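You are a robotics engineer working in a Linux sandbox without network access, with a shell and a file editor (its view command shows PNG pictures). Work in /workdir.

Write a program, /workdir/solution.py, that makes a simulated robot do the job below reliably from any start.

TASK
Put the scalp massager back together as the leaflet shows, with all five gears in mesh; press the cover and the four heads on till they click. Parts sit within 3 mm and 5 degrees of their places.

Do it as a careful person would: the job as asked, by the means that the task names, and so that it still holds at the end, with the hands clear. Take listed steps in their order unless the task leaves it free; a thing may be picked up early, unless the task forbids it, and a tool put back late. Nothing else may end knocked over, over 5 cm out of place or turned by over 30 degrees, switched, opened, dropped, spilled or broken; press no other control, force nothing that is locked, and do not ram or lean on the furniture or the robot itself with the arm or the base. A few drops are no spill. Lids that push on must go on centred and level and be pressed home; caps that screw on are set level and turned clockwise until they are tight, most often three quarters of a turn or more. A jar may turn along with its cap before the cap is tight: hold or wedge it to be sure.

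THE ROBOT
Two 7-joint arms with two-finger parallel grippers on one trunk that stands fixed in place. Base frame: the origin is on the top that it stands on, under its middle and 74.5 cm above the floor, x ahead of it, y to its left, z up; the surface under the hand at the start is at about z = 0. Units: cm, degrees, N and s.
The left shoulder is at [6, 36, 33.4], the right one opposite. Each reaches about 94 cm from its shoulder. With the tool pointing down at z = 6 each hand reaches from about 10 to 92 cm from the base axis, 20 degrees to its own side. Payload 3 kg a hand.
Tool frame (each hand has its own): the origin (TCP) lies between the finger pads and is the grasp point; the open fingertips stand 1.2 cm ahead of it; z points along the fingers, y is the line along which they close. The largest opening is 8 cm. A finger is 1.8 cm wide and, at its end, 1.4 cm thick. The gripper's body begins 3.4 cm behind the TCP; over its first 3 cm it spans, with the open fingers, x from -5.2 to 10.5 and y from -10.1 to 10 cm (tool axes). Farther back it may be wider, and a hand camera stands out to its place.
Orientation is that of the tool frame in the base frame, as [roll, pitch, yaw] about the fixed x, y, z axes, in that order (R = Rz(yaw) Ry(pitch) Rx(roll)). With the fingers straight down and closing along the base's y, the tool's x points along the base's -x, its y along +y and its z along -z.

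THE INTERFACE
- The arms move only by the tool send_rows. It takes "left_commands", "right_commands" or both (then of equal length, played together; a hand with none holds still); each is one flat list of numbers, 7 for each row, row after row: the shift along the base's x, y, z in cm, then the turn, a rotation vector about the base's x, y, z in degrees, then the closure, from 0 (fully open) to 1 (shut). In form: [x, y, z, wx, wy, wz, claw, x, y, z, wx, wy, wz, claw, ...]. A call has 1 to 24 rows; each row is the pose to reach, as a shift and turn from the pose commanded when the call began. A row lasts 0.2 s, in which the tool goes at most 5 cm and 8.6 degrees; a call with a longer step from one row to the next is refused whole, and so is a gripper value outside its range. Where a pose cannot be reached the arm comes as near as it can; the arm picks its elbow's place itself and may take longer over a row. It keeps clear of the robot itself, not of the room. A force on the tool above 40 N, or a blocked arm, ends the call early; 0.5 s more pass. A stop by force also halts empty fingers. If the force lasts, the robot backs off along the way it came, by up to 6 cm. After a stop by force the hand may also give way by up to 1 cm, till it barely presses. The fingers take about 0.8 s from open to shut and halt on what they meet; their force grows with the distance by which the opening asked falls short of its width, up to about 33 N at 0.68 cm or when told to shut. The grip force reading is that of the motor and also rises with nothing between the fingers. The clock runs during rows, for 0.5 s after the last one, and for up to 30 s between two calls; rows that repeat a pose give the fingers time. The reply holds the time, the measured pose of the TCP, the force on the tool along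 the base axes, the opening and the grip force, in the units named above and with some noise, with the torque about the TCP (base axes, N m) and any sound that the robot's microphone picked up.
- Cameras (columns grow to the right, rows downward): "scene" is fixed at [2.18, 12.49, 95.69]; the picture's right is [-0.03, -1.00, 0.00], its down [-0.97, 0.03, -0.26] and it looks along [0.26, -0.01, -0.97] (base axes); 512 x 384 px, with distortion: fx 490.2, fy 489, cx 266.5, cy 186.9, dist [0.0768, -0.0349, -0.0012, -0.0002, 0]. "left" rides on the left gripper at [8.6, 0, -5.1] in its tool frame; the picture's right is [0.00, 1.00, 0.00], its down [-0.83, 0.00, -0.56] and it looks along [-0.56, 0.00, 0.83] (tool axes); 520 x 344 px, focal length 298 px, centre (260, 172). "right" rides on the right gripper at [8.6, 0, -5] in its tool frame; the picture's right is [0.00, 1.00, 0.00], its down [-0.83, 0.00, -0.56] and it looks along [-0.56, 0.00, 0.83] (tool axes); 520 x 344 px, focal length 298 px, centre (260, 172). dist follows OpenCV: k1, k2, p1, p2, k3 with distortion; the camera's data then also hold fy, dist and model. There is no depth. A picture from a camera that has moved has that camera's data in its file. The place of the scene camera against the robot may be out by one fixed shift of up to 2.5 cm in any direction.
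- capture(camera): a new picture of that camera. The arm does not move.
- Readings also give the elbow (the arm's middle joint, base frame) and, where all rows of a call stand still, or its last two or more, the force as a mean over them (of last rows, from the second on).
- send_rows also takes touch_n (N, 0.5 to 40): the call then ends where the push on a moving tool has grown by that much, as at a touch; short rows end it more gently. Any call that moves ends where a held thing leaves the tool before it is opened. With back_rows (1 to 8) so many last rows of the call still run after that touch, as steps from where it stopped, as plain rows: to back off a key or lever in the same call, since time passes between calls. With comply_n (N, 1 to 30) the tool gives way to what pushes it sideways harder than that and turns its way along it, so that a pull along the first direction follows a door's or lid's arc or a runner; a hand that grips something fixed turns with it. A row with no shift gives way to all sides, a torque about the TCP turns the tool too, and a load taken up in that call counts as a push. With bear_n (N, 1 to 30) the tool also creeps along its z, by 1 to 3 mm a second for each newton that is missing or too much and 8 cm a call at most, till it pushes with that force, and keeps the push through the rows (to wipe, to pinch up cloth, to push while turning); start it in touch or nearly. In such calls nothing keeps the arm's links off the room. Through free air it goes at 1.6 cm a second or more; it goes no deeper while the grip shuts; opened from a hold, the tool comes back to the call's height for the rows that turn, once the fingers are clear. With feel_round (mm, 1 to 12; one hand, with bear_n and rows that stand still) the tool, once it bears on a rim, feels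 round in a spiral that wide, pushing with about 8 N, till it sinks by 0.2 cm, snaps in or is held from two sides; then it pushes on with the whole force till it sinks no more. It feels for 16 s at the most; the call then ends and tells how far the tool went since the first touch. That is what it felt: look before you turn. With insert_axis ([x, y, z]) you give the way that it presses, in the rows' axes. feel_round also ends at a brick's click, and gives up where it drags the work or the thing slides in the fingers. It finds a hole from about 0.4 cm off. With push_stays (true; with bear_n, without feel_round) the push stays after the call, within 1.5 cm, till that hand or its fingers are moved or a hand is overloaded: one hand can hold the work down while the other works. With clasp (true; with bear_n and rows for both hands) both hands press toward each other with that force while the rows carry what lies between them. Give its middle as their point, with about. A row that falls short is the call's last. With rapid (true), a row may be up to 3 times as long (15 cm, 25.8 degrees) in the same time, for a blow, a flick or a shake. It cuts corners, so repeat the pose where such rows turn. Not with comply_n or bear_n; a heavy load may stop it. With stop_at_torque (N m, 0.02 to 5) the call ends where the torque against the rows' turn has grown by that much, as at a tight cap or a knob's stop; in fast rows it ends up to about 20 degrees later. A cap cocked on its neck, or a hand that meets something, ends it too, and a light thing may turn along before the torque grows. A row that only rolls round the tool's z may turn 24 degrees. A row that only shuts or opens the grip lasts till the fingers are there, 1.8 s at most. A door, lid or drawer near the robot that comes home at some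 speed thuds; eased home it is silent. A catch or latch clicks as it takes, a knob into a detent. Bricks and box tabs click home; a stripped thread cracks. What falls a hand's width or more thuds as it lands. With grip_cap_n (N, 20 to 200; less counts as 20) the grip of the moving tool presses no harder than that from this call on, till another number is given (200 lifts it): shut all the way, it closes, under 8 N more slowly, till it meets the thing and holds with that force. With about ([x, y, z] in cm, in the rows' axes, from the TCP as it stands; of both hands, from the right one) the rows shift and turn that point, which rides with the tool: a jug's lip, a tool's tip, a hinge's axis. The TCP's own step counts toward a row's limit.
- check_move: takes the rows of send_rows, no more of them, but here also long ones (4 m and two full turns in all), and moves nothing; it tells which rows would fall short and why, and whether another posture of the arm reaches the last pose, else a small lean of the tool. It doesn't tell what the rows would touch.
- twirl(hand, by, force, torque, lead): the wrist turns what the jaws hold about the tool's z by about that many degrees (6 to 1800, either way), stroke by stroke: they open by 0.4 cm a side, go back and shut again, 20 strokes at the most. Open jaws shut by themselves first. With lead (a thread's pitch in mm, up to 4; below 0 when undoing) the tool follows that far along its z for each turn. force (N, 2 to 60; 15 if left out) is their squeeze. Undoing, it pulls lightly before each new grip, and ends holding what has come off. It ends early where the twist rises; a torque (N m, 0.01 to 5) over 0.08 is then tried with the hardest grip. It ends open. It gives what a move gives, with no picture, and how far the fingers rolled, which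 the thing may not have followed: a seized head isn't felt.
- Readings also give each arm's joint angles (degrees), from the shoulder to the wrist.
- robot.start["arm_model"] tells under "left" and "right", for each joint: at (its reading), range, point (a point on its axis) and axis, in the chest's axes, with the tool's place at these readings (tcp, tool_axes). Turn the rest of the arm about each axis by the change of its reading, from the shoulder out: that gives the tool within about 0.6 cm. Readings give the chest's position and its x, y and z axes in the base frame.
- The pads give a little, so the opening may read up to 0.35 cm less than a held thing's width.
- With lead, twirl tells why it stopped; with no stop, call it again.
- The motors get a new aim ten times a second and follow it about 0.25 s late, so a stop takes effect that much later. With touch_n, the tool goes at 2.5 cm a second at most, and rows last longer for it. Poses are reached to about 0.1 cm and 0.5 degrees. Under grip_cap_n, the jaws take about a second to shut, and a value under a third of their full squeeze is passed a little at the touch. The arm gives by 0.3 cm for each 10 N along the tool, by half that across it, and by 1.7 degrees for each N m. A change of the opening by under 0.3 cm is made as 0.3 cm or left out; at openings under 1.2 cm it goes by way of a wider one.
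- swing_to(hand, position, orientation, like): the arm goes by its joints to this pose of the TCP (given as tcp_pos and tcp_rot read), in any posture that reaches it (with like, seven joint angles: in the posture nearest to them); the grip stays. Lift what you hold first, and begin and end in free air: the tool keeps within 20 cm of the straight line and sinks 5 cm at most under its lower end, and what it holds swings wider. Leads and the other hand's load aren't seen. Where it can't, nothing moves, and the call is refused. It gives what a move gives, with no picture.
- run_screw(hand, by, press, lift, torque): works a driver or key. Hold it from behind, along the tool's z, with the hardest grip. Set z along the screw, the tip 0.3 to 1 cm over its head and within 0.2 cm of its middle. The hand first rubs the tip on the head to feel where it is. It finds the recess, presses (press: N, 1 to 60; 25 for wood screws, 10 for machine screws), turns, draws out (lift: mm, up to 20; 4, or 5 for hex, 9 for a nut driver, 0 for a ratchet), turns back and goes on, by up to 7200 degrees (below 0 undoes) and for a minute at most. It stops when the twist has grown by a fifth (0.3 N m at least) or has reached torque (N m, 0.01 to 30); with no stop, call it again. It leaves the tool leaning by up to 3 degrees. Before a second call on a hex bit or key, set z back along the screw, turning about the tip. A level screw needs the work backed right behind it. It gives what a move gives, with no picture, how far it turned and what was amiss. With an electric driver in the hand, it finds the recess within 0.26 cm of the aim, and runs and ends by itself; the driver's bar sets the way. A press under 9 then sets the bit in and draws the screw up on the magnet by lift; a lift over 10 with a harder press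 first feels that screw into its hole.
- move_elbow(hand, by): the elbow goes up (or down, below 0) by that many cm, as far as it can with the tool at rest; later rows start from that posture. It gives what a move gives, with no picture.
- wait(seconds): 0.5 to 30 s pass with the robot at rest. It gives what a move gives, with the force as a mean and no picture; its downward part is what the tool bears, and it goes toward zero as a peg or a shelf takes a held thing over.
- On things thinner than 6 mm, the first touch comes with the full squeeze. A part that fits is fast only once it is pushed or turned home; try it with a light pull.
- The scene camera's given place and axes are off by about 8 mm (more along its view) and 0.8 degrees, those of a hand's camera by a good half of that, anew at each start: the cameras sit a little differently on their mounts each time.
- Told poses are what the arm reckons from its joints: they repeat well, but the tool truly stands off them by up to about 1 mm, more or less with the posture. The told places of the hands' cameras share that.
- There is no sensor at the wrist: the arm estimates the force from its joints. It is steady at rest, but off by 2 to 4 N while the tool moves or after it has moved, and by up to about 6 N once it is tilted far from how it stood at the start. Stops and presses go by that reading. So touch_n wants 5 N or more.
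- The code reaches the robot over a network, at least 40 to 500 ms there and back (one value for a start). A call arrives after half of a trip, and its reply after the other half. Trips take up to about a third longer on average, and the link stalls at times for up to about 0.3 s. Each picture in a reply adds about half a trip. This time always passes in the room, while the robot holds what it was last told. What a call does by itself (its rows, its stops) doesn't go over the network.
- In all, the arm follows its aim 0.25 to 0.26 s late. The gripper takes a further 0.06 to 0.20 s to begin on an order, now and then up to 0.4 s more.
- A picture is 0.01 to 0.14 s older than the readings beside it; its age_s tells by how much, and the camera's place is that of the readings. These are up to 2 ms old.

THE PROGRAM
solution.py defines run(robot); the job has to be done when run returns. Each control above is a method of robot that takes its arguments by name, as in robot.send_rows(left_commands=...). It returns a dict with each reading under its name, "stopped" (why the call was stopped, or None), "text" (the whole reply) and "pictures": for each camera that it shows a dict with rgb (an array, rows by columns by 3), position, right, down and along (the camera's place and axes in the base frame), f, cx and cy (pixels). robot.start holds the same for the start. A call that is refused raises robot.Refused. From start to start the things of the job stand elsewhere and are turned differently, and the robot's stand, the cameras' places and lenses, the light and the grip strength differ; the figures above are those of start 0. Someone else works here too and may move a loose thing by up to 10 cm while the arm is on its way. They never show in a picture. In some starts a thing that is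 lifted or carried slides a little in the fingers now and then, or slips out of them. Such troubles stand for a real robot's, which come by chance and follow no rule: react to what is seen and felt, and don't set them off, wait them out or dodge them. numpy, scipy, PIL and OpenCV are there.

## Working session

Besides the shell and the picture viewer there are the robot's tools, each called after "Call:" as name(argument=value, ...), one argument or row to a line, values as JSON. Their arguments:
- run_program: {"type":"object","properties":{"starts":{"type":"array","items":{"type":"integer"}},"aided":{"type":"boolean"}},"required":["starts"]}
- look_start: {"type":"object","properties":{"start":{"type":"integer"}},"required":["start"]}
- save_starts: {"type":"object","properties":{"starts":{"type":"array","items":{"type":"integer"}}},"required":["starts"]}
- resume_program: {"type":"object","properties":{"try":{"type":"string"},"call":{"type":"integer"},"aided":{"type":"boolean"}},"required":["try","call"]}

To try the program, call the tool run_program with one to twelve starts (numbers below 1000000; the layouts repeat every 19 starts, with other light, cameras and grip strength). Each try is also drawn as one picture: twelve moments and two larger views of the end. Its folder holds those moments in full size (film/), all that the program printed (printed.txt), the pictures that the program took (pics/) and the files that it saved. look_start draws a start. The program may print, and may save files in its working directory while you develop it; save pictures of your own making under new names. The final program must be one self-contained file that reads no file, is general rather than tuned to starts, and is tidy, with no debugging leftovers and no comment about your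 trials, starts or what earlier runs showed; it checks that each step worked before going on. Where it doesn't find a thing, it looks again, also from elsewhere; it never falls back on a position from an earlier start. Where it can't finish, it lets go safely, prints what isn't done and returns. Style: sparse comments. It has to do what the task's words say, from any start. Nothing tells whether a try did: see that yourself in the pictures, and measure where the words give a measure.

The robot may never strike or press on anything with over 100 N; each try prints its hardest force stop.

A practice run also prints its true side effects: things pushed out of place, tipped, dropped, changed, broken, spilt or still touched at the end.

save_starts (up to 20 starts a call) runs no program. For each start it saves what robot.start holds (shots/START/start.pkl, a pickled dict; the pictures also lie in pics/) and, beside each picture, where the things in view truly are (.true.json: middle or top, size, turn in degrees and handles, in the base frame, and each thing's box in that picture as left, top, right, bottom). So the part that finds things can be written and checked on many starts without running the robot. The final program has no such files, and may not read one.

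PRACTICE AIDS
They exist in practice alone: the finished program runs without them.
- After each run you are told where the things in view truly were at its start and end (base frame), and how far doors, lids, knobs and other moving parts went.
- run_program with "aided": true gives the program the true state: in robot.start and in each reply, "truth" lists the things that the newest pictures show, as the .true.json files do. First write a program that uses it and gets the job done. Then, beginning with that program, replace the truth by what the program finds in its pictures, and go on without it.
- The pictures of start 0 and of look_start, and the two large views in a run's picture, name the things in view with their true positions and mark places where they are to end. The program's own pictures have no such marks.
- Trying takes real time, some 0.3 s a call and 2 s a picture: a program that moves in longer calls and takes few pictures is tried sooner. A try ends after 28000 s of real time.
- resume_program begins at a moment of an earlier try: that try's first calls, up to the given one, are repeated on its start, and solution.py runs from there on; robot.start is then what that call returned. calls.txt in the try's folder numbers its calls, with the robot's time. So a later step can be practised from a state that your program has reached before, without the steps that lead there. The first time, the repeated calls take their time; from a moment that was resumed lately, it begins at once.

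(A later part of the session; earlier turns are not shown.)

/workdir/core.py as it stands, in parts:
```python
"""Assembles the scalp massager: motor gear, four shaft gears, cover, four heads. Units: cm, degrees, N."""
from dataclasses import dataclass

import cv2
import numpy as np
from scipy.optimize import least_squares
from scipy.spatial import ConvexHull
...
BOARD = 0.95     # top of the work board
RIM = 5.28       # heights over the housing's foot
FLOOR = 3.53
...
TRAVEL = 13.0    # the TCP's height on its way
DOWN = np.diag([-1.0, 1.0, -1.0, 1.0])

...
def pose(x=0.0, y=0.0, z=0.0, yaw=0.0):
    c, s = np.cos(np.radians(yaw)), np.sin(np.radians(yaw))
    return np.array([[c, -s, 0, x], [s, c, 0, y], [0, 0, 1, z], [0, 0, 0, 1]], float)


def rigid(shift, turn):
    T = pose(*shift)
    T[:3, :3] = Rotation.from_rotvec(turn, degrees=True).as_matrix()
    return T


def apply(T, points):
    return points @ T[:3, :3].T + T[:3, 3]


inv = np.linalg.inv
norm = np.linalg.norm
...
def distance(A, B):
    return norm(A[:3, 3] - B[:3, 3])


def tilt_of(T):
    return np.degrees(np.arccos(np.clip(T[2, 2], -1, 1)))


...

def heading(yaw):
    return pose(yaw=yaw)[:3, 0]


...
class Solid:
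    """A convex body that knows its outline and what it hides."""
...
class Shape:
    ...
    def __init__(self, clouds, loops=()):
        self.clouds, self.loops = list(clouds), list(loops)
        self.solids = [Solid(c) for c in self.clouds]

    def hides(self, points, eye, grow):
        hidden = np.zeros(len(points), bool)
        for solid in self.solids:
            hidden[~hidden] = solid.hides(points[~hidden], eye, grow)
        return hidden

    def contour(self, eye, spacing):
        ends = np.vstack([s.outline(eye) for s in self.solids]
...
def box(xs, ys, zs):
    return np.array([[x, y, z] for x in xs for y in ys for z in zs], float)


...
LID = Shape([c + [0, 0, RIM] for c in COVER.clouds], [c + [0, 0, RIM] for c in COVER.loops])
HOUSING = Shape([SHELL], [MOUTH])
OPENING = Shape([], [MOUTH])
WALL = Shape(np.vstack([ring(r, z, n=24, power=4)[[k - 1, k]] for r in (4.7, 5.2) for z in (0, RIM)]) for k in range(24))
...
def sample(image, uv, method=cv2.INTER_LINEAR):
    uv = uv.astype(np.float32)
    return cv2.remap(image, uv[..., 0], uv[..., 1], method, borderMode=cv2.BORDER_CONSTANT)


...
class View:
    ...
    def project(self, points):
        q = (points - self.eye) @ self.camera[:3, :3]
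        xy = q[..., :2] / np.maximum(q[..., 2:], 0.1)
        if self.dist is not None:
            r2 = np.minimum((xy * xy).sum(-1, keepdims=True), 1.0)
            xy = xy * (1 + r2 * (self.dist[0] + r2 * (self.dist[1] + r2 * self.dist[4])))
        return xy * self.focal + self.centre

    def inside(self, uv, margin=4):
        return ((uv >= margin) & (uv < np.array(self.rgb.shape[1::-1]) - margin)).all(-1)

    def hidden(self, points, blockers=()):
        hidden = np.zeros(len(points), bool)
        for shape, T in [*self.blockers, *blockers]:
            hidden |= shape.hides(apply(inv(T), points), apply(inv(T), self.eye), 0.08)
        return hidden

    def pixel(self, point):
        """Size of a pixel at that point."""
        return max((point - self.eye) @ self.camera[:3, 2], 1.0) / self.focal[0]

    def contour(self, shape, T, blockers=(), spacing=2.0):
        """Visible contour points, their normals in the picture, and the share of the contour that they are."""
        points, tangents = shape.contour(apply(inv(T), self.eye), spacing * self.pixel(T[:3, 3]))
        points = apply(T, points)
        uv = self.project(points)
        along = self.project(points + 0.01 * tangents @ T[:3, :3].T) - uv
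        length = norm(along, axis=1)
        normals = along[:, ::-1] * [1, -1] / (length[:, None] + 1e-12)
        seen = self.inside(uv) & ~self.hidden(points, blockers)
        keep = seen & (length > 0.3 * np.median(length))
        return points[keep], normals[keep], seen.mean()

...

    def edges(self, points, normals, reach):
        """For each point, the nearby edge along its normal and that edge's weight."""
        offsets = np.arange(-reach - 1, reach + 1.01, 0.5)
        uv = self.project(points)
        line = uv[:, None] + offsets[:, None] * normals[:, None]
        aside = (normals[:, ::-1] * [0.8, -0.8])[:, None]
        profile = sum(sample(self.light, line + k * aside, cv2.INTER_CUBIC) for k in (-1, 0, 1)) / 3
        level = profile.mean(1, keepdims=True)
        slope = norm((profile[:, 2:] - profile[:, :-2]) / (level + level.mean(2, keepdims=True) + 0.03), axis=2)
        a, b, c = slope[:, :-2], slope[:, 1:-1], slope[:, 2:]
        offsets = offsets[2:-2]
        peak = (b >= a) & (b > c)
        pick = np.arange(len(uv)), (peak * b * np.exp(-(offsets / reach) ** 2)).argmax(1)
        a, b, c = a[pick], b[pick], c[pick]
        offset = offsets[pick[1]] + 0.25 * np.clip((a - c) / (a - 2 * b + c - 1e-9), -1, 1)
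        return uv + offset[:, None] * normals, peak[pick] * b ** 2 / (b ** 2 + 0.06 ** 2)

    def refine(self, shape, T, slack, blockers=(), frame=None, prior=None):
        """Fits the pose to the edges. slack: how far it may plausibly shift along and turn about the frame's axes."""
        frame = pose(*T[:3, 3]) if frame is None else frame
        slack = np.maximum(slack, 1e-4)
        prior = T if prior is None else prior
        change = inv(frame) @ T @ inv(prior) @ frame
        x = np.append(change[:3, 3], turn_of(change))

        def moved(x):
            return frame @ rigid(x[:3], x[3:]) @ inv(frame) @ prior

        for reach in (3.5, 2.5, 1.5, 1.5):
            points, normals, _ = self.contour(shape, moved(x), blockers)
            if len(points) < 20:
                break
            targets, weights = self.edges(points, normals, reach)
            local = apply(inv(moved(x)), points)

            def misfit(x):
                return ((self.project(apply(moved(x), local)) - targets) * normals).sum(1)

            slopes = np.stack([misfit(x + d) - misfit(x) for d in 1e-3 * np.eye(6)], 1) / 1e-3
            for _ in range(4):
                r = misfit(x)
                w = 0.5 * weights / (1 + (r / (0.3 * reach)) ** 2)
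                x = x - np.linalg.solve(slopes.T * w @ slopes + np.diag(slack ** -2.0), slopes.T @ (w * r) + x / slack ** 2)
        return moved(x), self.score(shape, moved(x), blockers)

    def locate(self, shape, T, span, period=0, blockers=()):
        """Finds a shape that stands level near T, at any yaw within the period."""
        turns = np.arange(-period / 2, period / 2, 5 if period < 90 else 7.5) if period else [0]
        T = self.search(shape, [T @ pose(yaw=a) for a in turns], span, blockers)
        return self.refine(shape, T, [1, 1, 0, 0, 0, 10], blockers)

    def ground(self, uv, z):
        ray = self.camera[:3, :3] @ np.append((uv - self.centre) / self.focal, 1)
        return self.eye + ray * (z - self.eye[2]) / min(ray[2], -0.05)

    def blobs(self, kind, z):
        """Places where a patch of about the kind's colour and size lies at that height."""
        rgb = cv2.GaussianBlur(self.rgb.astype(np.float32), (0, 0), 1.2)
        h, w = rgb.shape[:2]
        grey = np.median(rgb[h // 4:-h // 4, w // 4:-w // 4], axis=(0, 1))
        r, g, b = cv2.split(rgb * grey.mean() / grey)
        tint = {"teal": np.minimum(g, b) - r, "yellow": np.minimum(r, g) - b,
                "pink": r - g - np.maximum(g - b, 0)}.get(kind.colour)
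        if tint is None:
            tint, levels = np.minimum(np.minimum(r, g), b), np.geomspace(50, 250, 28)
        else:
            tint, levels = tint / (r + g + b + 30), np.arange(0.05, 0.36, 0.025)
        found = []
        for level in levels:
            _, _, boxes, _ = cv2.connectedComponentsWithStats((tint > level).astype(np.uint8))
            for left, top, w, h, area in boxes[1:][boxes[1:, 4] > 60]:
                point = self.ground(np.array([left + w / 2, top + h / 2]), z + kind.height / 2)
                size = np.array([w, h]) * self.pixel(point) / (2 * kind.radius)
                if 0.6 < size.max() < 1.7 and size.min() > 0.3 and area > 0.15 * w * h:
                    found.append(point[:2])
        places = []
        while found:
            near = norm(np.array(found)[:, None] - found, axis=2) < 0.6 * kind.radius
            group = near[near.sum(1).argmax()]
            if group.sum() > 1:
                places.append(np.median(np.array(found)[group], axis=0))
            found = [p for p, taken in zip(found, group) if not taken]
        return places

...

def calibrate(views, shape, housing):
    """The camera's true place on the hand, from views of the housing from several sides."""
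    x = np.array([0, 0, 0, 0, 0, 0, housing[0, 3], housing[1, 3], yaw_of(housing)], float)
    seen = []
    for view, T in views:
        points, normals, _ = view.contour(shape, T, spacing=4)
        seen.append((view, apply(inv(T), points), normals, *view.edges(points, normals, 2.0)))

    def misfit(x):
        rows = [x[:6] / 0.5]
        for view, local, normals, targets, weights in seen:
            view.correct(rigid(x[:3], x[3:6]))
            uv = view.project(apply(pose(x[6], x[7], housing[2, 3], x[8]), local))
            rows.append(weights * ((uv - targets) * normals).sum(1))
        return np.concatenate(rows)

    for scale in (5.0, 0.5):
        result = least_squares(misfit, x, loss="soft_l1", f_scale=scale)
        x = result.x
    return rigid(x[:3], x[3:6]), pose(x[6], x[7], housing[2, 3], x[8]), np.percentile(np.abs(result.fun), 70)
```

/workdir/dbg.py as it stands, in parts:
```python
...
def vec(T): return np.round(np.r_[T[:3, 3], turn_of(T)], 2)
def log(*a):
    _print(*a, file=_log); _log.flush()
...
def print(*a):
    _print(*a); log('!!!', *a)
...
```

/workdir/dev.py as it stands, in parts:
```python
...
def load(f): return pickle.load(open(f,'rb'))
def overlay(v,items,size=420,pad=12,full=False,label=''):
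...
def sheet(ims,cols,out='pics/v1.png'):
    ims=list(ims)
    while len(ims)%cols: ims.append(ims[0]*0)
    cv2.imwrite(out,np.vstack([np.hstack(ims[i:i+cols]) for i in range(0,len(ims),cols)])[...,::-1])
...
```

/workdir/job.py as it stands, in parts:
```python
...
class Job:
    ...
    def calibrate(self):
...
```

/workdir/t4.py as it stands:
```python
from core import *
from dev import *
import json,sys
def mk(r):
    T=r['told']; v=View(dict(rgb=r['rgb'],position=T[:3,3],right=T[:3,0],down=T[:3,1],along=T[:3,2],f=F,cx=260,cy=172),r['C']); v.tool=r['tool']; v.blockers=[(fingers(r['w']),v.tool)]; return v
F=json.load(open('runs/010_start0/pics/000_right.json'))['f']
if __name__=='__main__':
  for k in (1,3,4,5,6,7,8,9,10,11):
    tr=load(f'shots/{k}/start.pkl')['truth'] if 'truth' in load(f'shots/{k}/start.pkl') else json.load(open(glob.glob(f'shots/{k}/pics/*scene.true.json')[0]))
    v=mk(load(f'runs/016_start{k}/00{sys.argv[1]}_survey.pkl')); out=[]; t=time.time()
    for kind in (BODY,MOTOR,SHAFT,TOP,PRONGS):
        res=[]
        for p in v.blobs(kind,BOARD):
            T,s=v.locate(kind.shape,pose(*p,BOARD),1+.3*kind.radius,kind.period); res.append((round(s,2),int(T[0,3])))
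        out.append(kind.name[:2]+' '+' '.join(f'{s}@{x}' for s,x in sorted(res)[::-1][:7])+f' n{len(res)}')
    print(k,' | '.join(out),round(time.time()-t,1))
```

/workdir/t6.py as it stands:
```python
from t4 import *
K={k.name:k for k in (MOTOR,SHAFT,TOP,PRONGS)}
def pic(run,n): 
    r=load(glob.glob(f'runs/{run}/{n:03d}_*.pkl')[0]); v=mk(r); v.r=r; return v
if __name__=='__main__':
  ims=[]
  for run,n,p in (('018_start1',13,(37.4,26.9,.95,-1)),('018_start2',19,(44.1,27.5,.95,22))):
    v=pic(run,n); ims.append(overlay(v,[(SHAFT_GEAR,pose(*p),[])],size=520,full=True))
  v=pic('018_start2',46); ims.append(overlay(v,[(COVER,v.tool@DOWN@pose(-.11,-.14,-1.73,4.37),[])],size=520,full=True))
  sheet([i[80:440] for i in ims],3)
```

Call:
run_program(
  starts=[4,6,7,9,10,11],
)

```text
start 4: the program ran to its end; ended at 160 s after 108 calls; force stops 0; side effects: none; picture: runs/021_start4/film.png
truly, at the start (base frame, cm): scalp massager middle [30.6, 15.0, 3.6], turned -83.0 degrees; motor gear middle [23.2, 25.6, 1.7], turned -76.0 degrees; shaft gear middle [31.0, 27.6, 2.7], turned -83.0 degrees; shaft gear middle [30.1, 35.1, 2.7], turned -72.0 degrees; shaft gear middle [38.5, 28.6, 2.7], turned -61.0 degrees; shaft gear middle [37.5, 36.0, 2.7], turned -50.0 degrees; gear cover middle [43.1, 0.4, 1.8], turned -79.0 degrees; massage head middle [25.3, 1.7, 2.3], turned -83.0 degrees; massage head middle [26.2, -5.3, 2.3], turned -63.0 degrees; massage head middle [32.2, 2.6, 2.3], turned -43.0 degrees; massage head middle [33.1, -4.4, 2.3], turned -23.0 degrees; leaflet middle [59.3, 18.6, 14.2], turned -83.0 degrees; work board middle [43.0, 16.6, 0.5], turned -83.0 degrees
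truly, at the end (base frame, cm): scalp massager middle [30.7, 15.0, 3.6], turned -83.0 degrees; motor gear middle [30.7, 15.0, 5.3], turned -83.0 degrees; shaft gear middle [32.7, 17.5, 6.3], turned -67.0 degrees; shaft gear middle [29.8, 11.9, 6.1], turned 41.0 degrees; shaft gear middle [28.3, 16.0, 5.6], turned -126.0 degrees; shaft gear middle [36.1, 21.7, 2.0], turned -157.0 degrees; gear cover middle [43.1, 0.4, 1.8], turned -79.0 degrees; massage head middle [25.3, 1.7, 2.3], turned -83.0 degrees; massage head middle [26.2, -5.3, 2.3], turned -63.0 degrees; massage head middle [32.2, 2.6, 2.3], turned -43.0 degrees; massage head middle [33.1, -4.4, 2.3], turned -23.0 degrees; work board middle [43.0, 16.6, 0.5], turned -83.0 degrees; leaflet middle [59.3, 18.6, 14.2], turned -83.0 degrees

start 6: the program ran to its end; ended at 146 s after 93 calls; force stops 0; side effects: none; picture: runs/021_start6/film.png
truly, at the start (base frame, cm): scalp massager middle [32.1, 15.2, 3.6], turned -84.0 degrees; motor gear middle [25.0, 26.0, 1.7], turned -77.0 degrees; shaft gear middle [32.9, 27.8, 2.7], turned -84.0 degrees; shaft gear middle [32.1, 35.3, 2.7], turned -73.0 degrees; shaft gear middle [40.3, 28.6, 2.7], turned -62.0 degrees; shaft gear middle [39.6, 36.0, 2.7], turned -51.0 degrees; gear cover middle [44.2, 0.3, 1.8], turned -80.0 degrees; massage head middle [26.5, 2.0, 2.3], turned -84.0 degrees; massage head middle [27.2, -4.9, 2.3], turned -64.0 degrees; massage head middle [33.4, 2.7, 2.3], turned -44.0 degrees; massage head middle [34.1, -4.2, 2.3], turned -24.0 degrees; leaflet middle [60.9, 18.1, 14.2], turned -84.0 degrees; work board middle [44.6, 16.4, 0.5], turned -84.0 degrees
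truly, at the end (base frame, cm): scalp massager middle [31.1, 9.7, 3.6], turned -81.0 degrees; motor gear middle [31.2, 9.7, 5.3], turned -82.0 degrees; shaft gear middle [32.8, 17.0, 2.7], turned -67.0 degrees; shaft gear middle [33.1, 12.9, 6.4], turned -49.0 degrees; shaft gear middle [28.4, 7.4, 5.6], turned -52.0 degrees; shaft gear middle [39.6, 36.0, 2.7], turned -51.0 degrees; gear cover middle [44.2, 0.3, 1.8], turned -80.0 degrees; massage head middle [26.5, 2.0, 2.3], turned -84.0 degrees; massage head middle [27.2, -4.9, 2.3], turned -64.0 degrees; massage head middle [33.4, 2.7, 2.3], turned -44.0 degrees; massage head middle [34.1, -4.2, 2.3], turned -24.0 degrees; work board middle [44.6, 16.4, 0.5], turned -84.0 degrees; leaflet middle [60.9, 18.1, 14.2], turned -84.0 degrees
Trying again: the housing is not where it was.

start 7: the program ran to its end; ended at 340 s after 202 calls; force stops 0; side effects: none; picture: runs/021_start7/film.png
truly, at the start (base frame, cm): scalp massager middle [32.6, 15.0, 3.6], turned -88.0 degrees; motor gear middle [26.1, 26.3, 1.7], turned -81.0 degrees; shaft gear middle [34.1, 27.6, 2.7], turned -88.0 degrees; shaft gear middle [33.8, 35.1, 2.7], turned -77.0 degrees; shaft gear middle [41.6, 27.9, 2.7], turned -66.0 degrees; shaft gear middle [41.3, 35.4, 2.7], turned -55.0 degrees; gear cover middle [43.8, -0.5, 1.8], turned -84.0 degrees; massage head middle [26.1, 2.2, 2.3], turned -88.0 degrees; massage head middle [26.4, -4.8, 2.3], turned -68.0 degrees; massage head middle [33.1, 2.5, 2.3], turned -48.0 degrees; massage head middle [33.4, -4.5, 2.3], turned -28.0 degrees; leaflet middle [61.5, 16.2, 14.2], turned -88.0 degrees; work board middle [45.1, 15.5, 0.5], turned -88.0 degrees
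truly, at the end (base frame, cm): scalp massager middle [33.2, 14.9, 3.6], turned -89.0 degrees; shaft gear middle [30.9, 17.2, 6.3], turned -77.0 degrees; shaft gear middle [30.9, 12.6, 6.3], turned -77.0 degrees; shaft gear middle [35.4, 17.2, 6.3], turned -106.0 degrees; shaft gear middle [35.5, 12.6, 6.3], turned -48.0 degrees; gear cover middle [33.2, 14.9, 7.2], turned -89.0 degrees; massage head middle [29.4, 14.6, 8.1], turned 2.0 degrees; massage head middle [26.4, -4.8, 2.3], turned -68.0 degrees; massage head middle [32.8, 11.0, 7.9], turned 149.0 degrees; massage head middle [32.9, 8.0, 2.3], turned 2.0 degrees; work board middle [45.1, 15.5, 0.5], turned -88.0 degrees; leaflet middle [61.5, 16.2, 14.2], turned -88.0 degrees
Trying again: the shaft gear is not where it was.

start 9: the program ran to its end; ended at 143 s after 90 calls; force stops 0; side effects: none; picture: runs/021_start9/film.png
truly, at the start (base frame, cm): scalp massager middle [31.4, 15.2, 3.6], turned -84.0 degrees; motor gear middle [24.3, 26.0, 1.7], turned -77.0 degrees; shaft gear middle [32.2, 27.8, 2.7], turned -84.0 degrees; shaft gear middle [31.4, 35.3, 2.7], turned -73.0 degrees; shaft gear middle [39.6, 28.6, 2.7], turned -62.0 degrees; shaft gear middle [38.9, 36.0, 2.7], turned -51.0 degrees; gear cover middle [43.4, 0.3, 1.8], turned -80.0 degrees; massage head middle [25.7, 2.1, 2.3], turned -84.0 degrees; massage head middle [26.4, -4.9, 2.3], turned -64.0 degrees; massage head middle [32.6, 2.7, 2.3], turned -44.0 degrees; massage head middle [33.3, -4.2, 2.3], turned -24.0 degrees; leaflet middle [60.1, 18.0, 14.2], turned -84.0 degrees; work board middle [43.8, 16.4, 0.5], turned -84.0 degrees
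truly, at the end (base frame, cm): scalp massager middle [31.4, 15.2, 3.6], turned -84.0 degrees; motor gear middle [31.4, 15.2, 5.3], turned -84.0 degrees; shaft gear middle [32.8, 22.6, 2.7], turned -99.0 degrees; shaft gear middle [28.3, 13.8, 5.6], turned 1.0 degrees; shaft gear middle [31.3, 16.6, 6.5], turned -169.0 degrees; shaft gear middle [38.9, 36.0, 2.7], turned -51.0 degrees; gear cover middle [43.4, 0.3, 1.8], turned -80.0 degrees; massage head middle [25.7, 2.1, 2.3], turned -84.0 degrees; massage head middle [26.4, -4.9, 2.3], turned -64.0 degrees; massage head middle [32.6, 2.7, 2.3], turned -44.0 degrees; massage head middle [33.3, -4.2, 2.3], turned -24.0 degrees; work board middle [43.8, 16.4, 0.5], turned -84.0 degrees; leaflet middle [60.1, 18.0, 14.2], turned -84.0 degrees

start 10: the program ran to its end; ended at 201 s after 108 calls; force stops 0; side effects: none; picture: runs/021_start10/film.png
truly, at the start (base frame, cm): scalp massager middle [32.4, 14.5, 3.6], turned -87.0 degrees; motor gear middle [25.9, 25.7, 1.7], turned -80.0 degrees; shaft gear middle [33.8, 27.1, 2.7], turned -87.0 degrees; shaft gear middle [33.5, 34.6, 2.7], turned -76.0 degrees; shaft gear middle [41.3, 27.5, 2.7], turned -65.0 degrees; shaft gear middle [40.9, 34.9, 2.7], turned -54.0 degrees; gear cover middle [43.7, -1.0, 1.8], turned -83.0 degrees; massage head middle [26.1, 1.7, 2.3], turned -87.0 degrees; massage head middle [26.4, -5.3, 2.3], turned -67.0 degrees; massage head middle [33.1, 2.0, 2.3], turned -47.0 degrees; massage head middle [33.4, -5.0, 2.3], turned -27.0 degrees; leaflet middle [61.3, 15.9, 14.2], turned -87.0 degrees; work board middle [44.9, 15.1, 0.5], turned -87.0 degrees
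truly, at the end (base frame, cm): scalp massager middle [32.4, 14.5, 3.6], turned -87.0 degrees; motor gear middle [32.5, 14.5, 5.3], turned 93.0 degrees; shaft gear middle [34.7, 16.9, 6.3], turned -76.0 degrees; shaft gear middle [32.4, 18.5, 6.9], turned -100.0 degrees; shaft gear middle [30.1, 15.5, 5.6], turned 121.0 degrees; shaft gear middle [36.8, 17.4, 8.7], turned 51.0 degrees; gear cover middle [43.7, -1.0, 1.8], turned -83.0 degrees; massage head middle [26.1, 1.7, 2.3], turned -87.0 degrees; massage head middle [26.4, -5.3, 2.3], turned -67.0 degrees; massage head middle [33.1, 2.0, 2.3], turned -47.0 degrees; massage head middle [33.4, -5.0, 2.3], turned -27.0 degrees; work board middle [44.9, 15.1, 0.5], turned -87.0 degrees; leaflet middle [61.3, 15.9, 14.2], turned -87.0 degrees

start 11: the program ran to its end; ended at 206 s after 112 calls; force stops 0; side effects: none; picture: runs/021_start11/film.png
truly, at the start (base frame, cm): scalp massager middle [32.3, 14.4, 3.6], turned -85.0 degrees; motor gear middle [25.4, 25.3, 1.7], turned -78.0 degrees; shaft gear middle [33.2, 27.0, 2.7], turned -85.0 degrees; shaft gear middle [32.6, 34.5, 2.7], turned -74.0 degrees; shaft gear middle [40.7, 27.7, 2.7], turned -63.0 degrees; shaft gear middle [40.1, 35.2, 2.7], turned -52.0 degrees; gear cover middle [44.2, -0.6, 1.8], turned -81.0 degrees; massage head middle [26.5, 1.3, 2.3], turned -85.0 degrees; massage head middle [27.1, -5.6, 2.3], turned -65.0 degrees; massage head middle [33.4, 2.0, 2.3], turned -45.0 degrees; massage head middle [34.1, -5.0, 2.3], turned -25.0 degrees; leaflet middle [61.1, 16.9, 14.2], turned -85.0 degrees; work board middle [44.8, 15.5, 0.5], turned -85.0 degrees
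truly, at the end (base frame, cm): scalp massager middle [32.1, 14.6, 3.6], turned -83.0 degrees; motor gear middle [32.1, 14.6, 5.3], turned 97.0 degrees; shaft gear middle [34.1, 17.2, 6.3], turned -67.0 degrees; shaft gear middle [30.7, 12.8, 5.6], turned 81.0 degrees; shaft gear middle [29.6, 16.6, 6.3], turned -155.0 degrees; shaft gear middle [33.7, 12.9, 5.6], turned -127.0 degrees; gear cover middle [44.2, -0.6, 1.8], turned -81.0 degrees; massage head middle [26.5, 1.3, 2.3], turned -85.0 degrees; massage head middle [27.1, -5.6, 2.3], turned -65.0 degrees; massage head middle [33.4, 2.0, 2.3], turned -45.0 degrees; massage head middle [34.1, -5.0, 2.3], turned -25.0 degrees; work board middle [44.8, 15.5, 0.5], turned -85.0 degrees; leaflet middle [61.1, 16.9, 14.2], turned -85.0 degrees
```

```bash
cd /workdir && python3 - <<'E'
import pickle,glob,cv2,numpy as np
ims=[]
for s in (4,6,7,9,10,11):
    fs=sorted(glob.glob(f'/workdir/runs/021_start{s}/*_run.pkl'))
    for f in (fs[-3],fs[-1]):
        im=np.ascontiguousarray(pickle.load(open(f,'rb'))['rgb'][::-1,::-1][60:290,120:400]); im=cv2.resize(im,None,fx=1.4,fy=1.4,interpolation=cv2.INTER_CUBIC); cv2.putText(im,f[18:-8],(3,14),0,.5,(255,255,0),1); ims.append(im)
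cv2.imwrite('/workdir/pics/v1.png',np.vstack([np.hstack(ims[i:i+4]) for i in (0,4,8)])[...,::-1])
E
```

```text
(no output)
```

View /workdir/pics/v1.png

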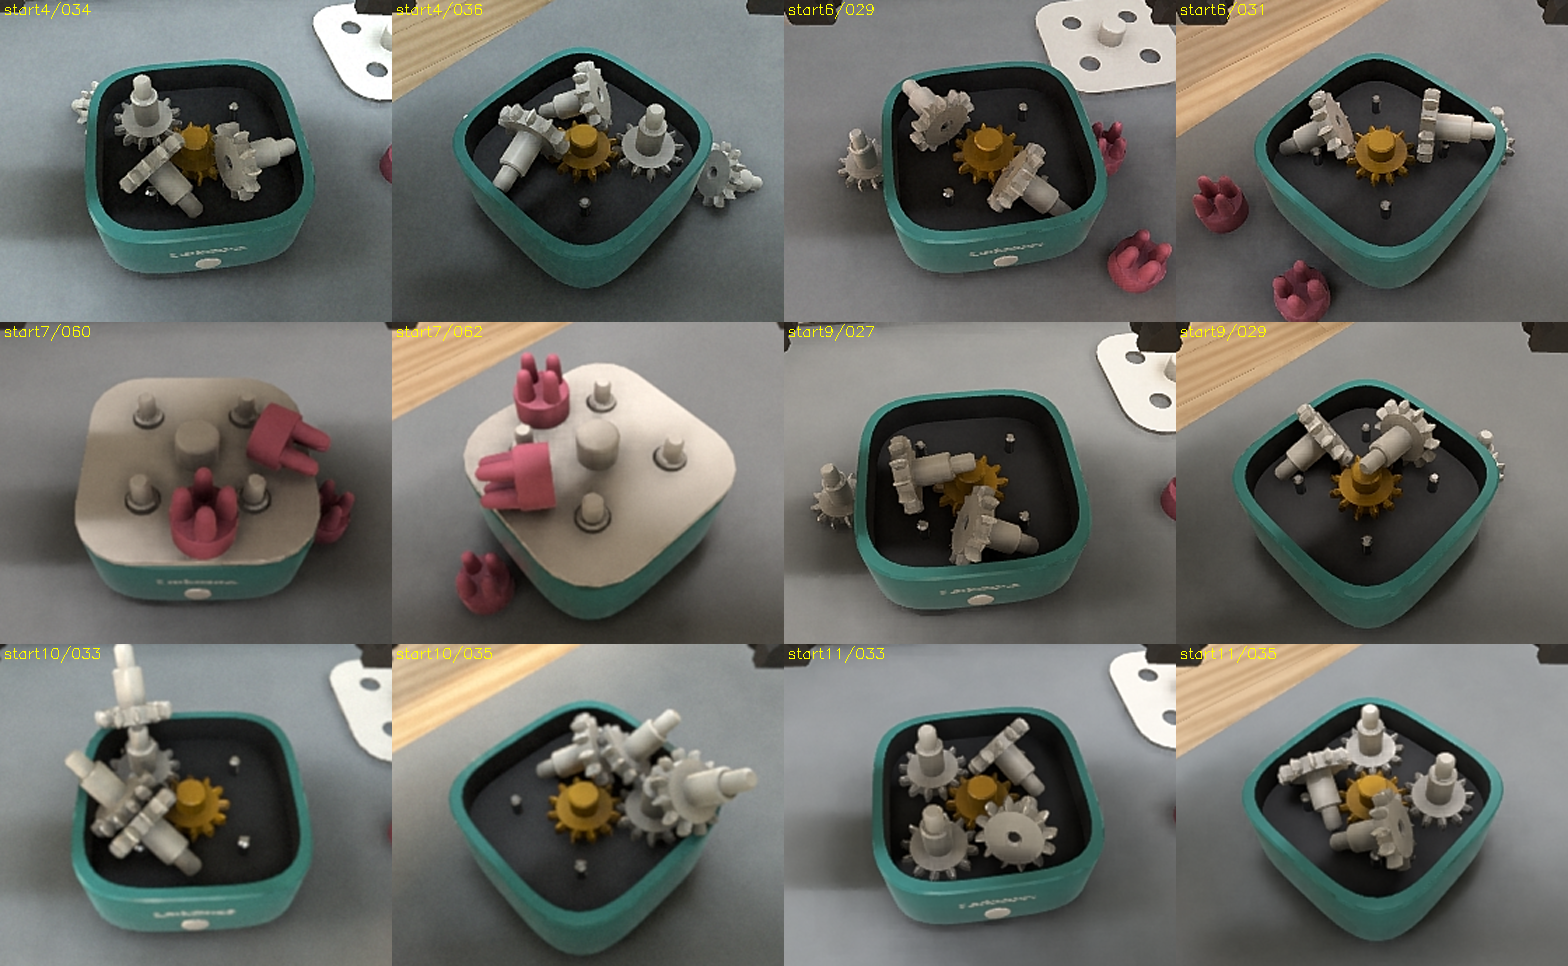

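```bash
cd /workdir && export OMP_NUM_THREADS=1 OPENBLAS_NUM_THREADS=1 && cp core.py core_v2.py && cp job.py job_v2.py && cp hand.py hand_v2.py && python3 - <<'E'
import json,glob
d=json.load(open(glob.glob('/workdir/shots/1/pics/*scene.true.json')[0]))
for t in (d['things'] if 'things' in d else list(d.values())[0]):
    if isinstance(t,dict) and any(k in str(t) for k in ('leaflet','board')): print(t)
s=open('core.py').read()
s=s.replace("from scipy.optimize import","from scipy import fft\nfrom scipy.optimize import")
s=s.replace('''def heading(yaw):''','''def unit(vector):
    return vector / norm(vector)


def swing(a, b, pivot=np.zeros(3)):
    """The shortest turn about the pivot that takes direction a to b."""
    axis = np.cross(a, b)
    return rigid(pivot, axis / (norm(axis) + 1e-12) * np.degrees(np.arctan2(norm(axis), np.dot(a, b)))) @ pose(*-pivot)


def heading(yaw):''')
a=s.index("    def contour(self, shape, T, blockers=(), spacing=2.0):"); b=s.index("    def edges(self")
s=s[:a]+'''    def normals(self, points, tangents):
        along = self.project(points + 0.01 * tangents) - self.project(points)
        length = norm(along, axis=1)
        return along[:, ::-1] * [1, -1] / (length[:, None] + 1e-12), length > 0.3 * np.median(length)

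    def contour(self, shape, T, blockers=(), spacing=2.0):
        """Visible contour points and their normals in the picture; none if too little shows."""
        points, tangents = shape.contour(apply(inv(T), self.eye), spacing * self.pixel(T[:3, 3]))
        points = apply(T, points)
        normals, clear = self.normals(points, tangents @ T[:3, :3].T)
        seen = self.inside(self.project(points)) & ~self.hidden(points, blockers)
        keep = seen & clear & (seen.sum() > max(20, 0.15 * len(seen)))
        return points[keep], normals[keep]

    def agreement(self, points, normals):
        """How well the picture's edges run along the contour: near 0 by chance, 1 at best."""
        doubled = np.stack([normals[:, 0] ** 2 - normals[:, 1] ** 2, 2 * normals[:, 0] * normals[:, 1]], 1)
        return (sample(self.grain, self.project(points)) * doubled).sum(-1).mean(-1)

    def search(self, shape, starts, span, blockers=()):
        """The best match among the start poses, each shifted sideways by up to span."""
        best, found = -1.0, starts[0]
        step = max(1.5 * self.pixel(found[:3, 3]), span / 24)
        ticks = np.arange(-int(span / step), int(span / step) + 1) * step
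        shifts = box(ticks, ticks, [0])
        for T in starts:
            points, normals = self.contour(shape, T, blockers)
            if len(points):
                few = slice(None, None, 1 + len(points) // 200)
                scores = self.agreement(points[few] + shifts[:, None], normals[few])
                if scores.max() > best:
                    best, found = scores.max(), pose(*shifts[scores.argmax()]) @ T
        return found

    def sweep(self, kind, point, span, known):
        """Rough matches, in any attitude, for a part with its middle near the point; known outlines don't count."""
        fresh = np.ones(self.rgb.shape[:2], np.float32)
        for shape, T in known:
            uv = self.project(self.contour(shape, T, known, 1.0)[0]).round().astype(int)
            fresh[uv[:, 1], uv[:, 0]] = 0
        grain = cv2.GaussianBlur(self.grain * cv2.erode(fresh, np.ones((3, 3)))[..., None], (0, 0), 0.8)
        reach = int(span / self.pixel(point))
        size = fft.next_fast_len(2 * int(reach + 1.4 * kind.radius / self.pixel(point)) + 8)
        centre = self.project(point)
        ticks = np.arange(size) - size // 2
        spectrum = fft.fft2(sample(grain, centre + np.dstack(np.meshgrid(ticks, ticks))).view(np.complex64)[..., 0])
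        window = slice(size // 2 - reach, size // 2 + reach + 1)
        ray = unit(point - self.eye)
        matches = []
        for pitch in range(6, 180, 12):
            for spin in np.arange(0, kind.period, 15):
                T = pose(*point) @ swing([0, 0, 1], -ray) @ rigid([0, 0, 0], [pitch, 0, 0]) @ pose(z=-kind.height / 2, yaw=spin)
                points, tangents = kind.shape.contour(apply(inv(T), self.eye), 2 * self.pixel(point))
                for roll in range(0, 360, 12):
                    R = rigid(point, roll * ray) @ pose(*-point) @ T
                    normals, _ = self.normals(apply(R, points), tangents @ R[:3, :3].T)
                    u, v = (self.project(apply(R, points)) - centre).round().astype(int).T % size
                    stencil = np.zeros((size, size), np.complex64)
                    stencil[v, u] = (normals @ [1, 1j]) ** 2 / len(points)
                    scores = fft.ifft2(spectrum * fft.fft2(stencil).conj()).real[window, window]
                    v, u = np.unravel_index(scores.argmax(), scores.shape)
                    matches.append((scores[v, u], centre + [u - reach, v - reach], R))
        matches.sort(key=lambda match: -match[0])
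        return [(score, swing(ray, self.ground(uv, 0) - self.eye, self.eye) @ R) for score, uv, R in matches[:30]]

'''+s[b:]
a=s.index("    def refine(self"); b=s.index("    def ground(self")
s=s[:a]+'''    def locate(self, shape, T, span, period=0, blockers=(), slack=LEVEL):
        """Finds a shape near T, turned about its axis by anything within the period."""
        turns = np.arange(-period / 2, period / 2, 5 if period < 90 else 7.5) if period else [0]
        T = self.search(shape, [T @ pose(yaw=a) for a in turns], span, blockers)
        return refine([self], shape, T, slack, blockers)

'''+s[b:]
a=s.index("def calibrate(views")
s=s[:a]+'''def refine(views, shape, start, slack, blockers=()):
    """Fits a pose to the edges and scores it. slack: how far it may shift along and turn about its own axes."""
    slack = np.maximum(slack, 1e-4)

    def moved(x):
        return start @ rigid(x[:3], x[3:])

    def contours(x):
        found = [(view, *view.contour(shape, moved(x), blockers)) for view in views]
        return [contour for contour in found if len(contour[1])]

    def misfit(x):
        return np.concatenate([((view.project(apply(moved(x), local)) - targets) * normals).sum(1)
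                               for view, local, normals, targets, _ in seen])

    x = np.zeros(6)
    for reach in (3.5, 2.5, 1.5, 1.5):
        seen = [(view, apply(inv(moved(x)), points), normals, *view.edges(points, normals, reach))
                for view, points, normals in contours(x)]
        if not seen:
            return start, 0.0
        weights = np.concatenate([contour[-1] for contour in seen])
        slopes = (np.stack([misfit(x + d) for d in 1e-3 * np.eye(6)], 1) - misfit(x)[:, None]) / 1e-3
        for _ in range(4):
            r = misfit(x)
            w = 0.5 * weights / (1 + (r / (0.3 * reach)) ** 2)
            x = x - np.linalg.solve(slopes.T * w @ slopes + np.diag(slack ** -2.0), slopes.T @ (w * r) + x / slack ** 2)
    scores = np.array([(view.agreement(points[None], normals)[0], len(points)) for view, points, normals in contours(x)])
    return moved(x), float(np.average(scores[:, 0], weights=scores[:, 1])) if len(scores) else 0.0


def resolve(view, views, kind, T, blockers):
    """Takes a rough match in one view to the pose that suits all views."""
    T, _ = view.locate(kind.shape, T, 0.2, kind.period, blockers, FREE)
    shifts = np.arange(-2.5, 2.5, 0.06)[:, None] * unit(T[:3, 3] - view.eye)
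    support = np.zeros(len(shifts))
    for other in views:
        points, normals = other.contour(kind.shape, T, blockers)
        if other is not view and len(points):
            support += other.agreement(points + shifts[:, None], normals) * len(points)
    T, _ = refine(views, kind.shape, pose(*shifts[support.argmax()]) @ T, FREE, blockers)
    return refine(views, kind.shape, T, FREE, blockers)


'''+s[a:]
s=s.replace("points, normals, _ = view.contour(shape, T, spacing=4)","points, normals = view.contour(shape, T, spacing=4)")
s=s.replace("DOWN = np.diag","LEVEL = (1, 1, 0, 0, 0, 10)   # freedom of a fit: shifts, then turns\nFREE = (0.5, 0.5, 0.5, 10, 10, 10)\nDOWN = np.diag")
open('core.py','w').write(s)
E
cat > t13.py <<'E'
from t6 import *
import re
def cases(pat):
    for f in sorted(glob.glob(f'runs/{pat}*/log.txt')):
        run=f.split('/')[1]; L=open(f).read().split('\n'); st=load(f'runs/{run}/state.pkl'); k=0
        for i,l in enumerate(L):
            if l.startswith('DROP'):
                ns=[int(x.split('[')[1].split()[0]) for x in L[i+1:i+8] if 'run t=' in x][:3]
                yield run,k,K[re.match(r'DROP ([a-z ]+) \[',l)[1]],[pic(run,n) for n in ns],st; k+=1
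ims=[];prev=[]
for run,k,kind,views,st in cases('021'):
    t=time.time()
    if k==0: prev=[]
    cov=len(st['fitted'])>5; H=st['H']; fit=[(K[n].shape,H@s) for n,s in st['fitted']]
    H,_=refine(views,LID if cov else OPENING,views[0].locate(LID if cov else OPENING,H,1)[0],LEVEL)
    fit=[(K[n].shape,H@s) for n,s in st['fitted']]
    known=fit+[(HOUSING if cov else WALL,H)]+prev
    res=[]
    for v in views:
        pts=[(apply(H,np.array([x,y,(RIM+.3 if cov else FLOOR)+1.6])),2.6) for x in (-2.4,2.4) for y in (-2.4,2.4)]
        pts+=[(np.append(p,BOARD+1.3),1.5) for p in v.blobs(kind,BOARD) if 5<norm(p-H[:2,3])<11]
        M=sorted([m for p,sp in pts for m in v.sweep(kind,p,sp,known)],key=lambda m:-m[0]); pick=[]
        for s,T in M:
            if len(pick)<4 and all(distance(T,P)>1 or T[:3,2]@P[:3,2]<.9 for _,P in pick): pick.append((s,T))
        for s,T in pick: res.append((*resolve(v,views,kind,T,known)[::-1],s))
    res.sort(key=lambda r:-r[0]); T=res[0][1]; prev.append((kind.shape,T))
    print(run[4:],k,apply(T,np.array([0,0,kind.height/2])).round(1),'tilt',round(tilt_of(T)),' '.join(f"{int(100*r[0])}{'*' if distance(r[1],T)<.3 else ''}/{int(100*r[2])}" for r in res[:8]),round(time.time()-t))
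    ims.append(overlay(views[0],[(kind.shape,T,known)],size=200,label=f'{run[9:]}.{k}'))
sheet(ims,6)
E
python3 t13.py
```

```text
{'name': 'leaflet', 'centre': [64.1, 13.9, 14.2], 'size': [42.0, 19.3, 26.5], 'yaw': -91.0, 'tilt': 0, 'foot_top_z': [0.9, 27.4], 'box': [236, -13, 472, 120]}
{'name': 'work board', 'centre': [47.7, 14.2, 0.5], 'size': [46.0, 53.0, 0.9], 'yaw': -91.0, 'tilt': 0, 'foot_top_z': [0.0, 0.9], 'box': [142, 5, 462, 266]}
start10 0 [30.2 15.6  5.6] tilt 116 53*/40 52*/43 52*/34 28/31 27/35 22/33 11/31 8/32 10
start10 1 [30.  15.6  5.6] tilt 117 62*/36 62*/47 45/30 18/31 16*/33 15/29 13/30 13/31 13
start10 2 [32.2 18.6  7. ] tilt 45 44*/37 42*/32 22/28 18/29 15/28 13/30 11/32 11/29 12
start11 0 [30.8 12.9  6. ] tilt 126 24*/33 24*/40 20/31 18/31 14/31 12/32 9/31 9/31 11
start11 1 [33.8 12.9  5.6] tilt 116 52*/33 52*/38 51*/39 51/41 22/31 19/33 10/31 0/38 11
start4 0 [28.2 16.1  5.6] tilt 118 56*/36 55*/40 54*/37 22/28 15/32 14/29 12/28 12/29 10
start4 1 [28.3 16.2  5.6] tilt 117 50*/41 48*/33 42/36 31/36 29*/38 21/31 16/29 4/29 11
start4 2 [29.8 12.   6.1] tilt 98 40*/33 35/32 27*/32 22/32 21/29 3/30 0/42 0/37 10
start6 0 [33.2  8.3  7.5] tilt 124 21*/32 18/31 18/28 14/31 13/28 12/25 11/29 10/25 8
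start6 1 [28.4  7.3  5.6] tilt 117 50*/40 49*/34 24/28 17/29 16/30 14/28 13/28 13/32 9
start6 2 [33.2 12.8  6.5] tilt 87 46*/32 45*/30 28/32 17/28 16/31 16/29 15/30 15/32 11
start7 0 [32.8 10.9  7.9] tilt 90 60*/50 46*/39 31/56 20/49 19/36 19/43 18/49 17/50 20
start7 1 [29.4 14.6  8.1] tilt 0 66*/50 47/52 43/46 32/52 30/65 28/52 21/37 20/44 20
start7 2 [32.9  7.9  0.8] tilt 180 56*/58 43/45 38/56 30/46 30/44 22/45 19/61 15/43 23
start9 0 [33.7 13.8  7.4] tilt 126 20*/29 20/30 16/28 16/30 16/32 14/29 11/26 7/27 9
start9 1 [31.1 16.5  6.5] tilt 82 50*/36 49*/39 49*/36 20/32 17/29 17/31 14/28 10/28 10
start9 2 [31.3 16.6  6.5] tilt 82 60*/31 59*/32 52/35 52/34 52/42 33/32 27*/34 25*/32 11
```

View /workdir/pics/v1.png

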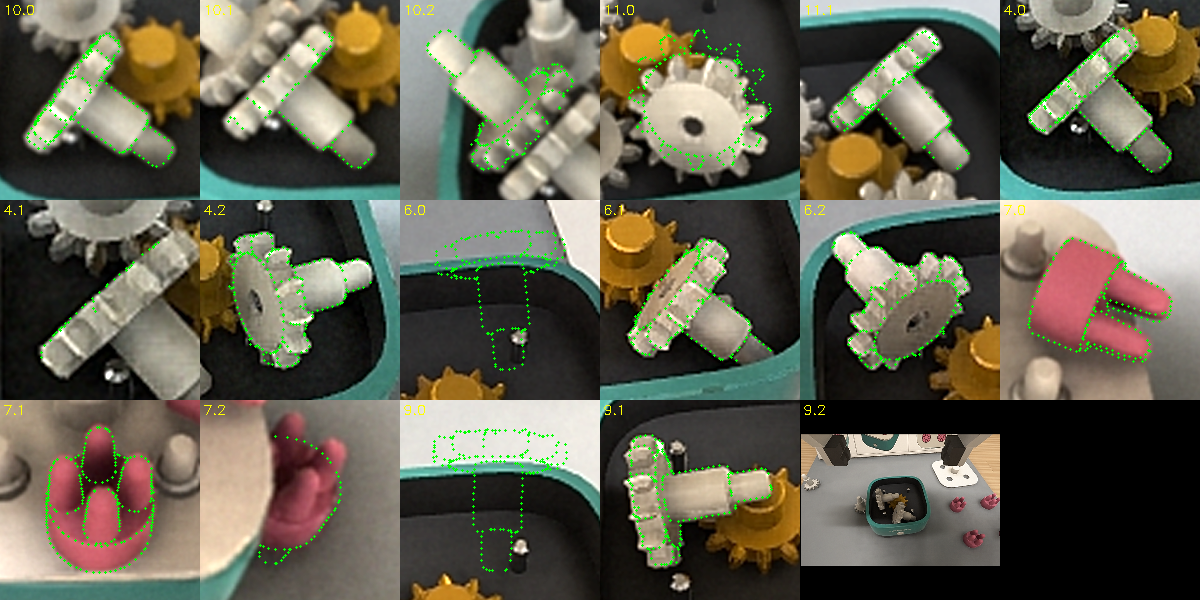

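```bash
cd /workdir && export OMP_NUM_THREADS=1 OPENBLAS_NUM_THREADS=1 && python3 - <<'E'
s=open('core.py').read()
a=s.index("    def blobs(self"); b=s.index("        found = []\n        for level")
s=s[:a]+'''    def tint(self, kind):
        """How much each pixel has of the kind's colour, and a range of levels at which to cut that."""
        rgb = cv2.GaussianBlur(self.rgb.astype(np.float32), (0, 0), 1.2)
        h, w = rgb.shape[:2]
        r, g, b = cv2.split(rgb / np.median(rgb[h // 6:-h // 6, w // 6:-w // 6], axis=(0, 1)).astype(np.float32))
        if kind.colour == "white":
            return np.minimum(np.minimum(r, g), b), np.geomspace(0.55, 2.5, 27)
        excess = {"teal": np.minimum(g, b) - r, "yellow": np.minimum(r, g) - b, "pink": r - g - np.maximum(g - b, 0)}
        return excess[kind.colour] / (r + g + b + 0.25), np.arange(0.05, 0.36, 0.025)

    def blobs(self, kind, z):
        """Places where a patch of about the kind's colour and size lies at that height."""
        tint, levels = self.tint(kind)
'''+s[b:]
s=s.replace('''        spectrum = fft.fft2(sample(grain, centre + np.dstack(np.meshgrid(ticks, ticks))).view(np.complex64)[..., 0])
        window = slice(size // 2 - reach, size // 2 + reach + 1)
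''','''        patch = centre + np.dstack(np.meshgrid(ticks, ticks))
        spectrum = fft.fft2(sample(grain, patch).view(np.complex64)[..., 0])
        tint, levels = self.tint(kind)
        allowed = (sample(tint, patch) > levels[0]) & (np.abs(patch - centre).max(2) <= reach)
        if allowed.sum() < 30:
            return []
''').replace('''.real[window, window]
                    v, u = np.unravel_index(scores.argmax(), scores.shape)
                    matches.append((scores[v, u], centre + [u - reach, v - reach], R))
''','''.real[allowed]
                    matches.append((scores.max(), patch[allowed][scores.argmax()], R))
''')
a=s.index("def calibrate(views")
s=s[:a]+'''def find_stray(views, kind, tiles, known):
    """A part that lies anyhow within one of the tiles (middle, span), or None."""
    def apart(T, shape, P):
        return shape is not kind.shape or distance(T, P) > 0.8 or T[:3, 2] @ P[:3, 2] < 0.93

    def possible(T):
        low = apply(T, kind.shape.points)[:, 2].min()
        return low > -0.4 and all(distance(T, P) > 0.8 for shape, P in known if shape is kind.shape)

    results = []
    for view in views:
        rough = [match for point, span in tiles if view.inside(view.project(point))
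                 for match in view.sweep(kind, point, span, known)]
        taken = []
        for _, T in sorted(rough, key=lambda match: -match[0]):
            if len(taken) < 10 and all(apart(T, *other) for other in known + taken):
                taken.append((kind.shape, T))
                results.append(resolve(view, views, kind, T, known))
    for _ in range(2):
        results = sorted((r for r in results if possible(r[0])), key=lambda r: -r[1])[:4]
        results += [resolve(view, views, kind, T, known) for T, _ in results for view in views]
    T, score = max((r for r in results if possible(r[0])), key=lambda r: r[1], default=(None, 0))
    log('   stray', kind.name, T is not None and (vec(T), round(tilt_of(T))), round(score, 2), [round(r[1], 2) for r in results[:4]])  #DBG
    return T if score > kind.match + 0.12 else None


'''+s[a:]
s=s.replace('''        self.solids = [Solid(c) for c in self.clouds]
''','''        self.solids = [Solid(c) for c in self.clouds]

    @cached_property
    def points(self):
        """Points all over its edges."""
        ends = np.vstack([solid.ends for solid in self.solids])
        points = np.vstack([ends[:, 0], ends[:, 1], ends.mean(1)])
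        return points[np.unique((points / 0.25).round(), axis=0, return_index=True)[1]]
''').replace("from dataclasses import dataclass\n","from dataclasses import dataclass\nfrom functools import cached_property\n")
open('core.py','w').write(s)
s=open('t13.py').read()
a=s.index("    res=[]"); 
s=s[:a]+'''    tiles=[(apply(H,np.array([x,y,(RIM+.3 if cov else FLOOR)+1.6])),2.6) for x in (-2.4,2.4) for y in (-2.4,2.4)]
    tiles+=[(apply(H,8.2*heading(a)+[0,0,1.4]),2.8) for a in range(0,360,36)]
    core.log=lambda *a: msg.append(a); msg=[]
    T=find_stray(views,kind,tiles,known)
    print(run[4:],k,*msg[0][2:],round(time.time()-t),flush=True)
    if T is not None:
        prev.append((kind.shape,T)); v=max(views,key=lambda v:len(v.contour(kind.shape,T,known)[0]))
        ims.append(overlay(v,[(kind.shape,T,known)],size=200,label=f'{run[9:]}.{k}'))
sheet(ims,6)
'''
s=s.replace("import re","import re,core").replace("+prev\n","\n").replace("    tiles=[(apply(H,np","    if k==0: prev=[]\n    prev=[(sh,refine(views,sh,T,FREE,known)[0]) for sh,T in prev]; known+=prev\n    tiles=[(apply(H,np")
open('t13.py','w').write(s)
E
timeout 570 python3 t13.py
```

```text
Traceback (most recent call last):
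  File "/workdir/t13.py", line 23, in <module>
    T=find_stray(views,kind,tiles,known)
  File "/workdir/core.py", line 478, in find_stray
    log('   stray', kind.name, T is not None and (vec(T), round(tilt_of(T))), round(score, 2), [round(r[1], 2) for r in results[:4]])  #DBG
                                                  ^^^
NameError: name 'vec' is not defined
```

```bash
cd /workdir && export OMP_NUM_THREADS=1 OPENBLAS_NUM_THREADS=1 && sed -i 's/core.log=lambda/core.vec=lambda T: apply(T,np.array([0,0,kind.height\/2])).round(1); core.log=lambda/' t13.py && sed -i "s/cases('021')/cases(sys.argv[1])/; s/sheet(ims,6)/sheet(ims,9,sys.argv[2])/" t13.py && (timeout 570 python3 t13.py '021_start[146]' pics/v1.png > o1.txt & timeout 570 python3 t13.py '021_start[79]' pics/v2.png > o2.txt; wait); cat o1.txt o2.txt
```

```text
start10 0 (array([30.2, 15.6,  5.6]), 116) 0.54 [0.54, 0.53, 0.53, 0.53] 37
start10 1 (array([32.3, 18.6,  7. ]), 45) 0.45 [0.45, 0.44, 0.44, 0.44] 40
start10 2 (array([35. , 17.1,  6.5]), 143) 0.31 [0.31, 0.31, 0.31, 0.31] 38
start11 0 (array([30.7, 12.9,  5.6]), 116) 0.51 [0.51, 0.51, 0.51, 0.51] 34
start11 1 (array([33.8, 12.9,  5.6]), 116) 0.53 [0.53, 0.53, 0.52, 0.52] 38
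start4 0 (array([28.2, 16. ,  5.6]), 118) 0.57 [0.57, 0.57, 0.57, 0.56] 34
start4 1 (array([29.8, 12. ,  6.1]), 99) 0.43 [0.43, 0.43, 0.43, 0.43] 34
start4 2 (array([33.8, 17.6,  4.8]), 85) 0.3 [0.3, 0.27, 0.26, 0.23] 35
start6 0 (array([35.4,  8.4,  9.4]), 49) 0.21 [0.19, 0.18, 0.17, 0.17] 28
start6 1 (array([28.4,  7.3,  5.6]), 117) 0.5 [0.5, 0.5, 0.5, 0.5] 29
start6 2 (array([33.2, 12.8,  6.4]), 87) 0.47 [0.47, 0.47, 0.47, 0.47] 34
start7 0 (array([32.8, 10.9,  7.9]), 90) 0.61 [0.61, 0.61, 0.61, 0.6] 33
start7 1 (array([29.4, 14.6,  8.1]), 0) 0.66 [0.66, 0.66, 0.66, 0.66] 42
start7 2 (array([32.9,  7.9,  2.4]), 0) 0.56 [0.56, 0.55, 0.55, 0.55] 42
start9 0 (array([24.8, 15.1,  3.4]), 107) 0.24 [0.24, 0.23, 0.23, 0.22] 29
start9 1 (array([31.1, 16.5,  6.5]), 82) 0.5 [0.5, 0.5, 0.5, 0.5] 29
start9 2 (array([28.3, 13.7,  5.6]), 117) 0.53 [0.53, 0.53, 0.53, 0.53] 35
```

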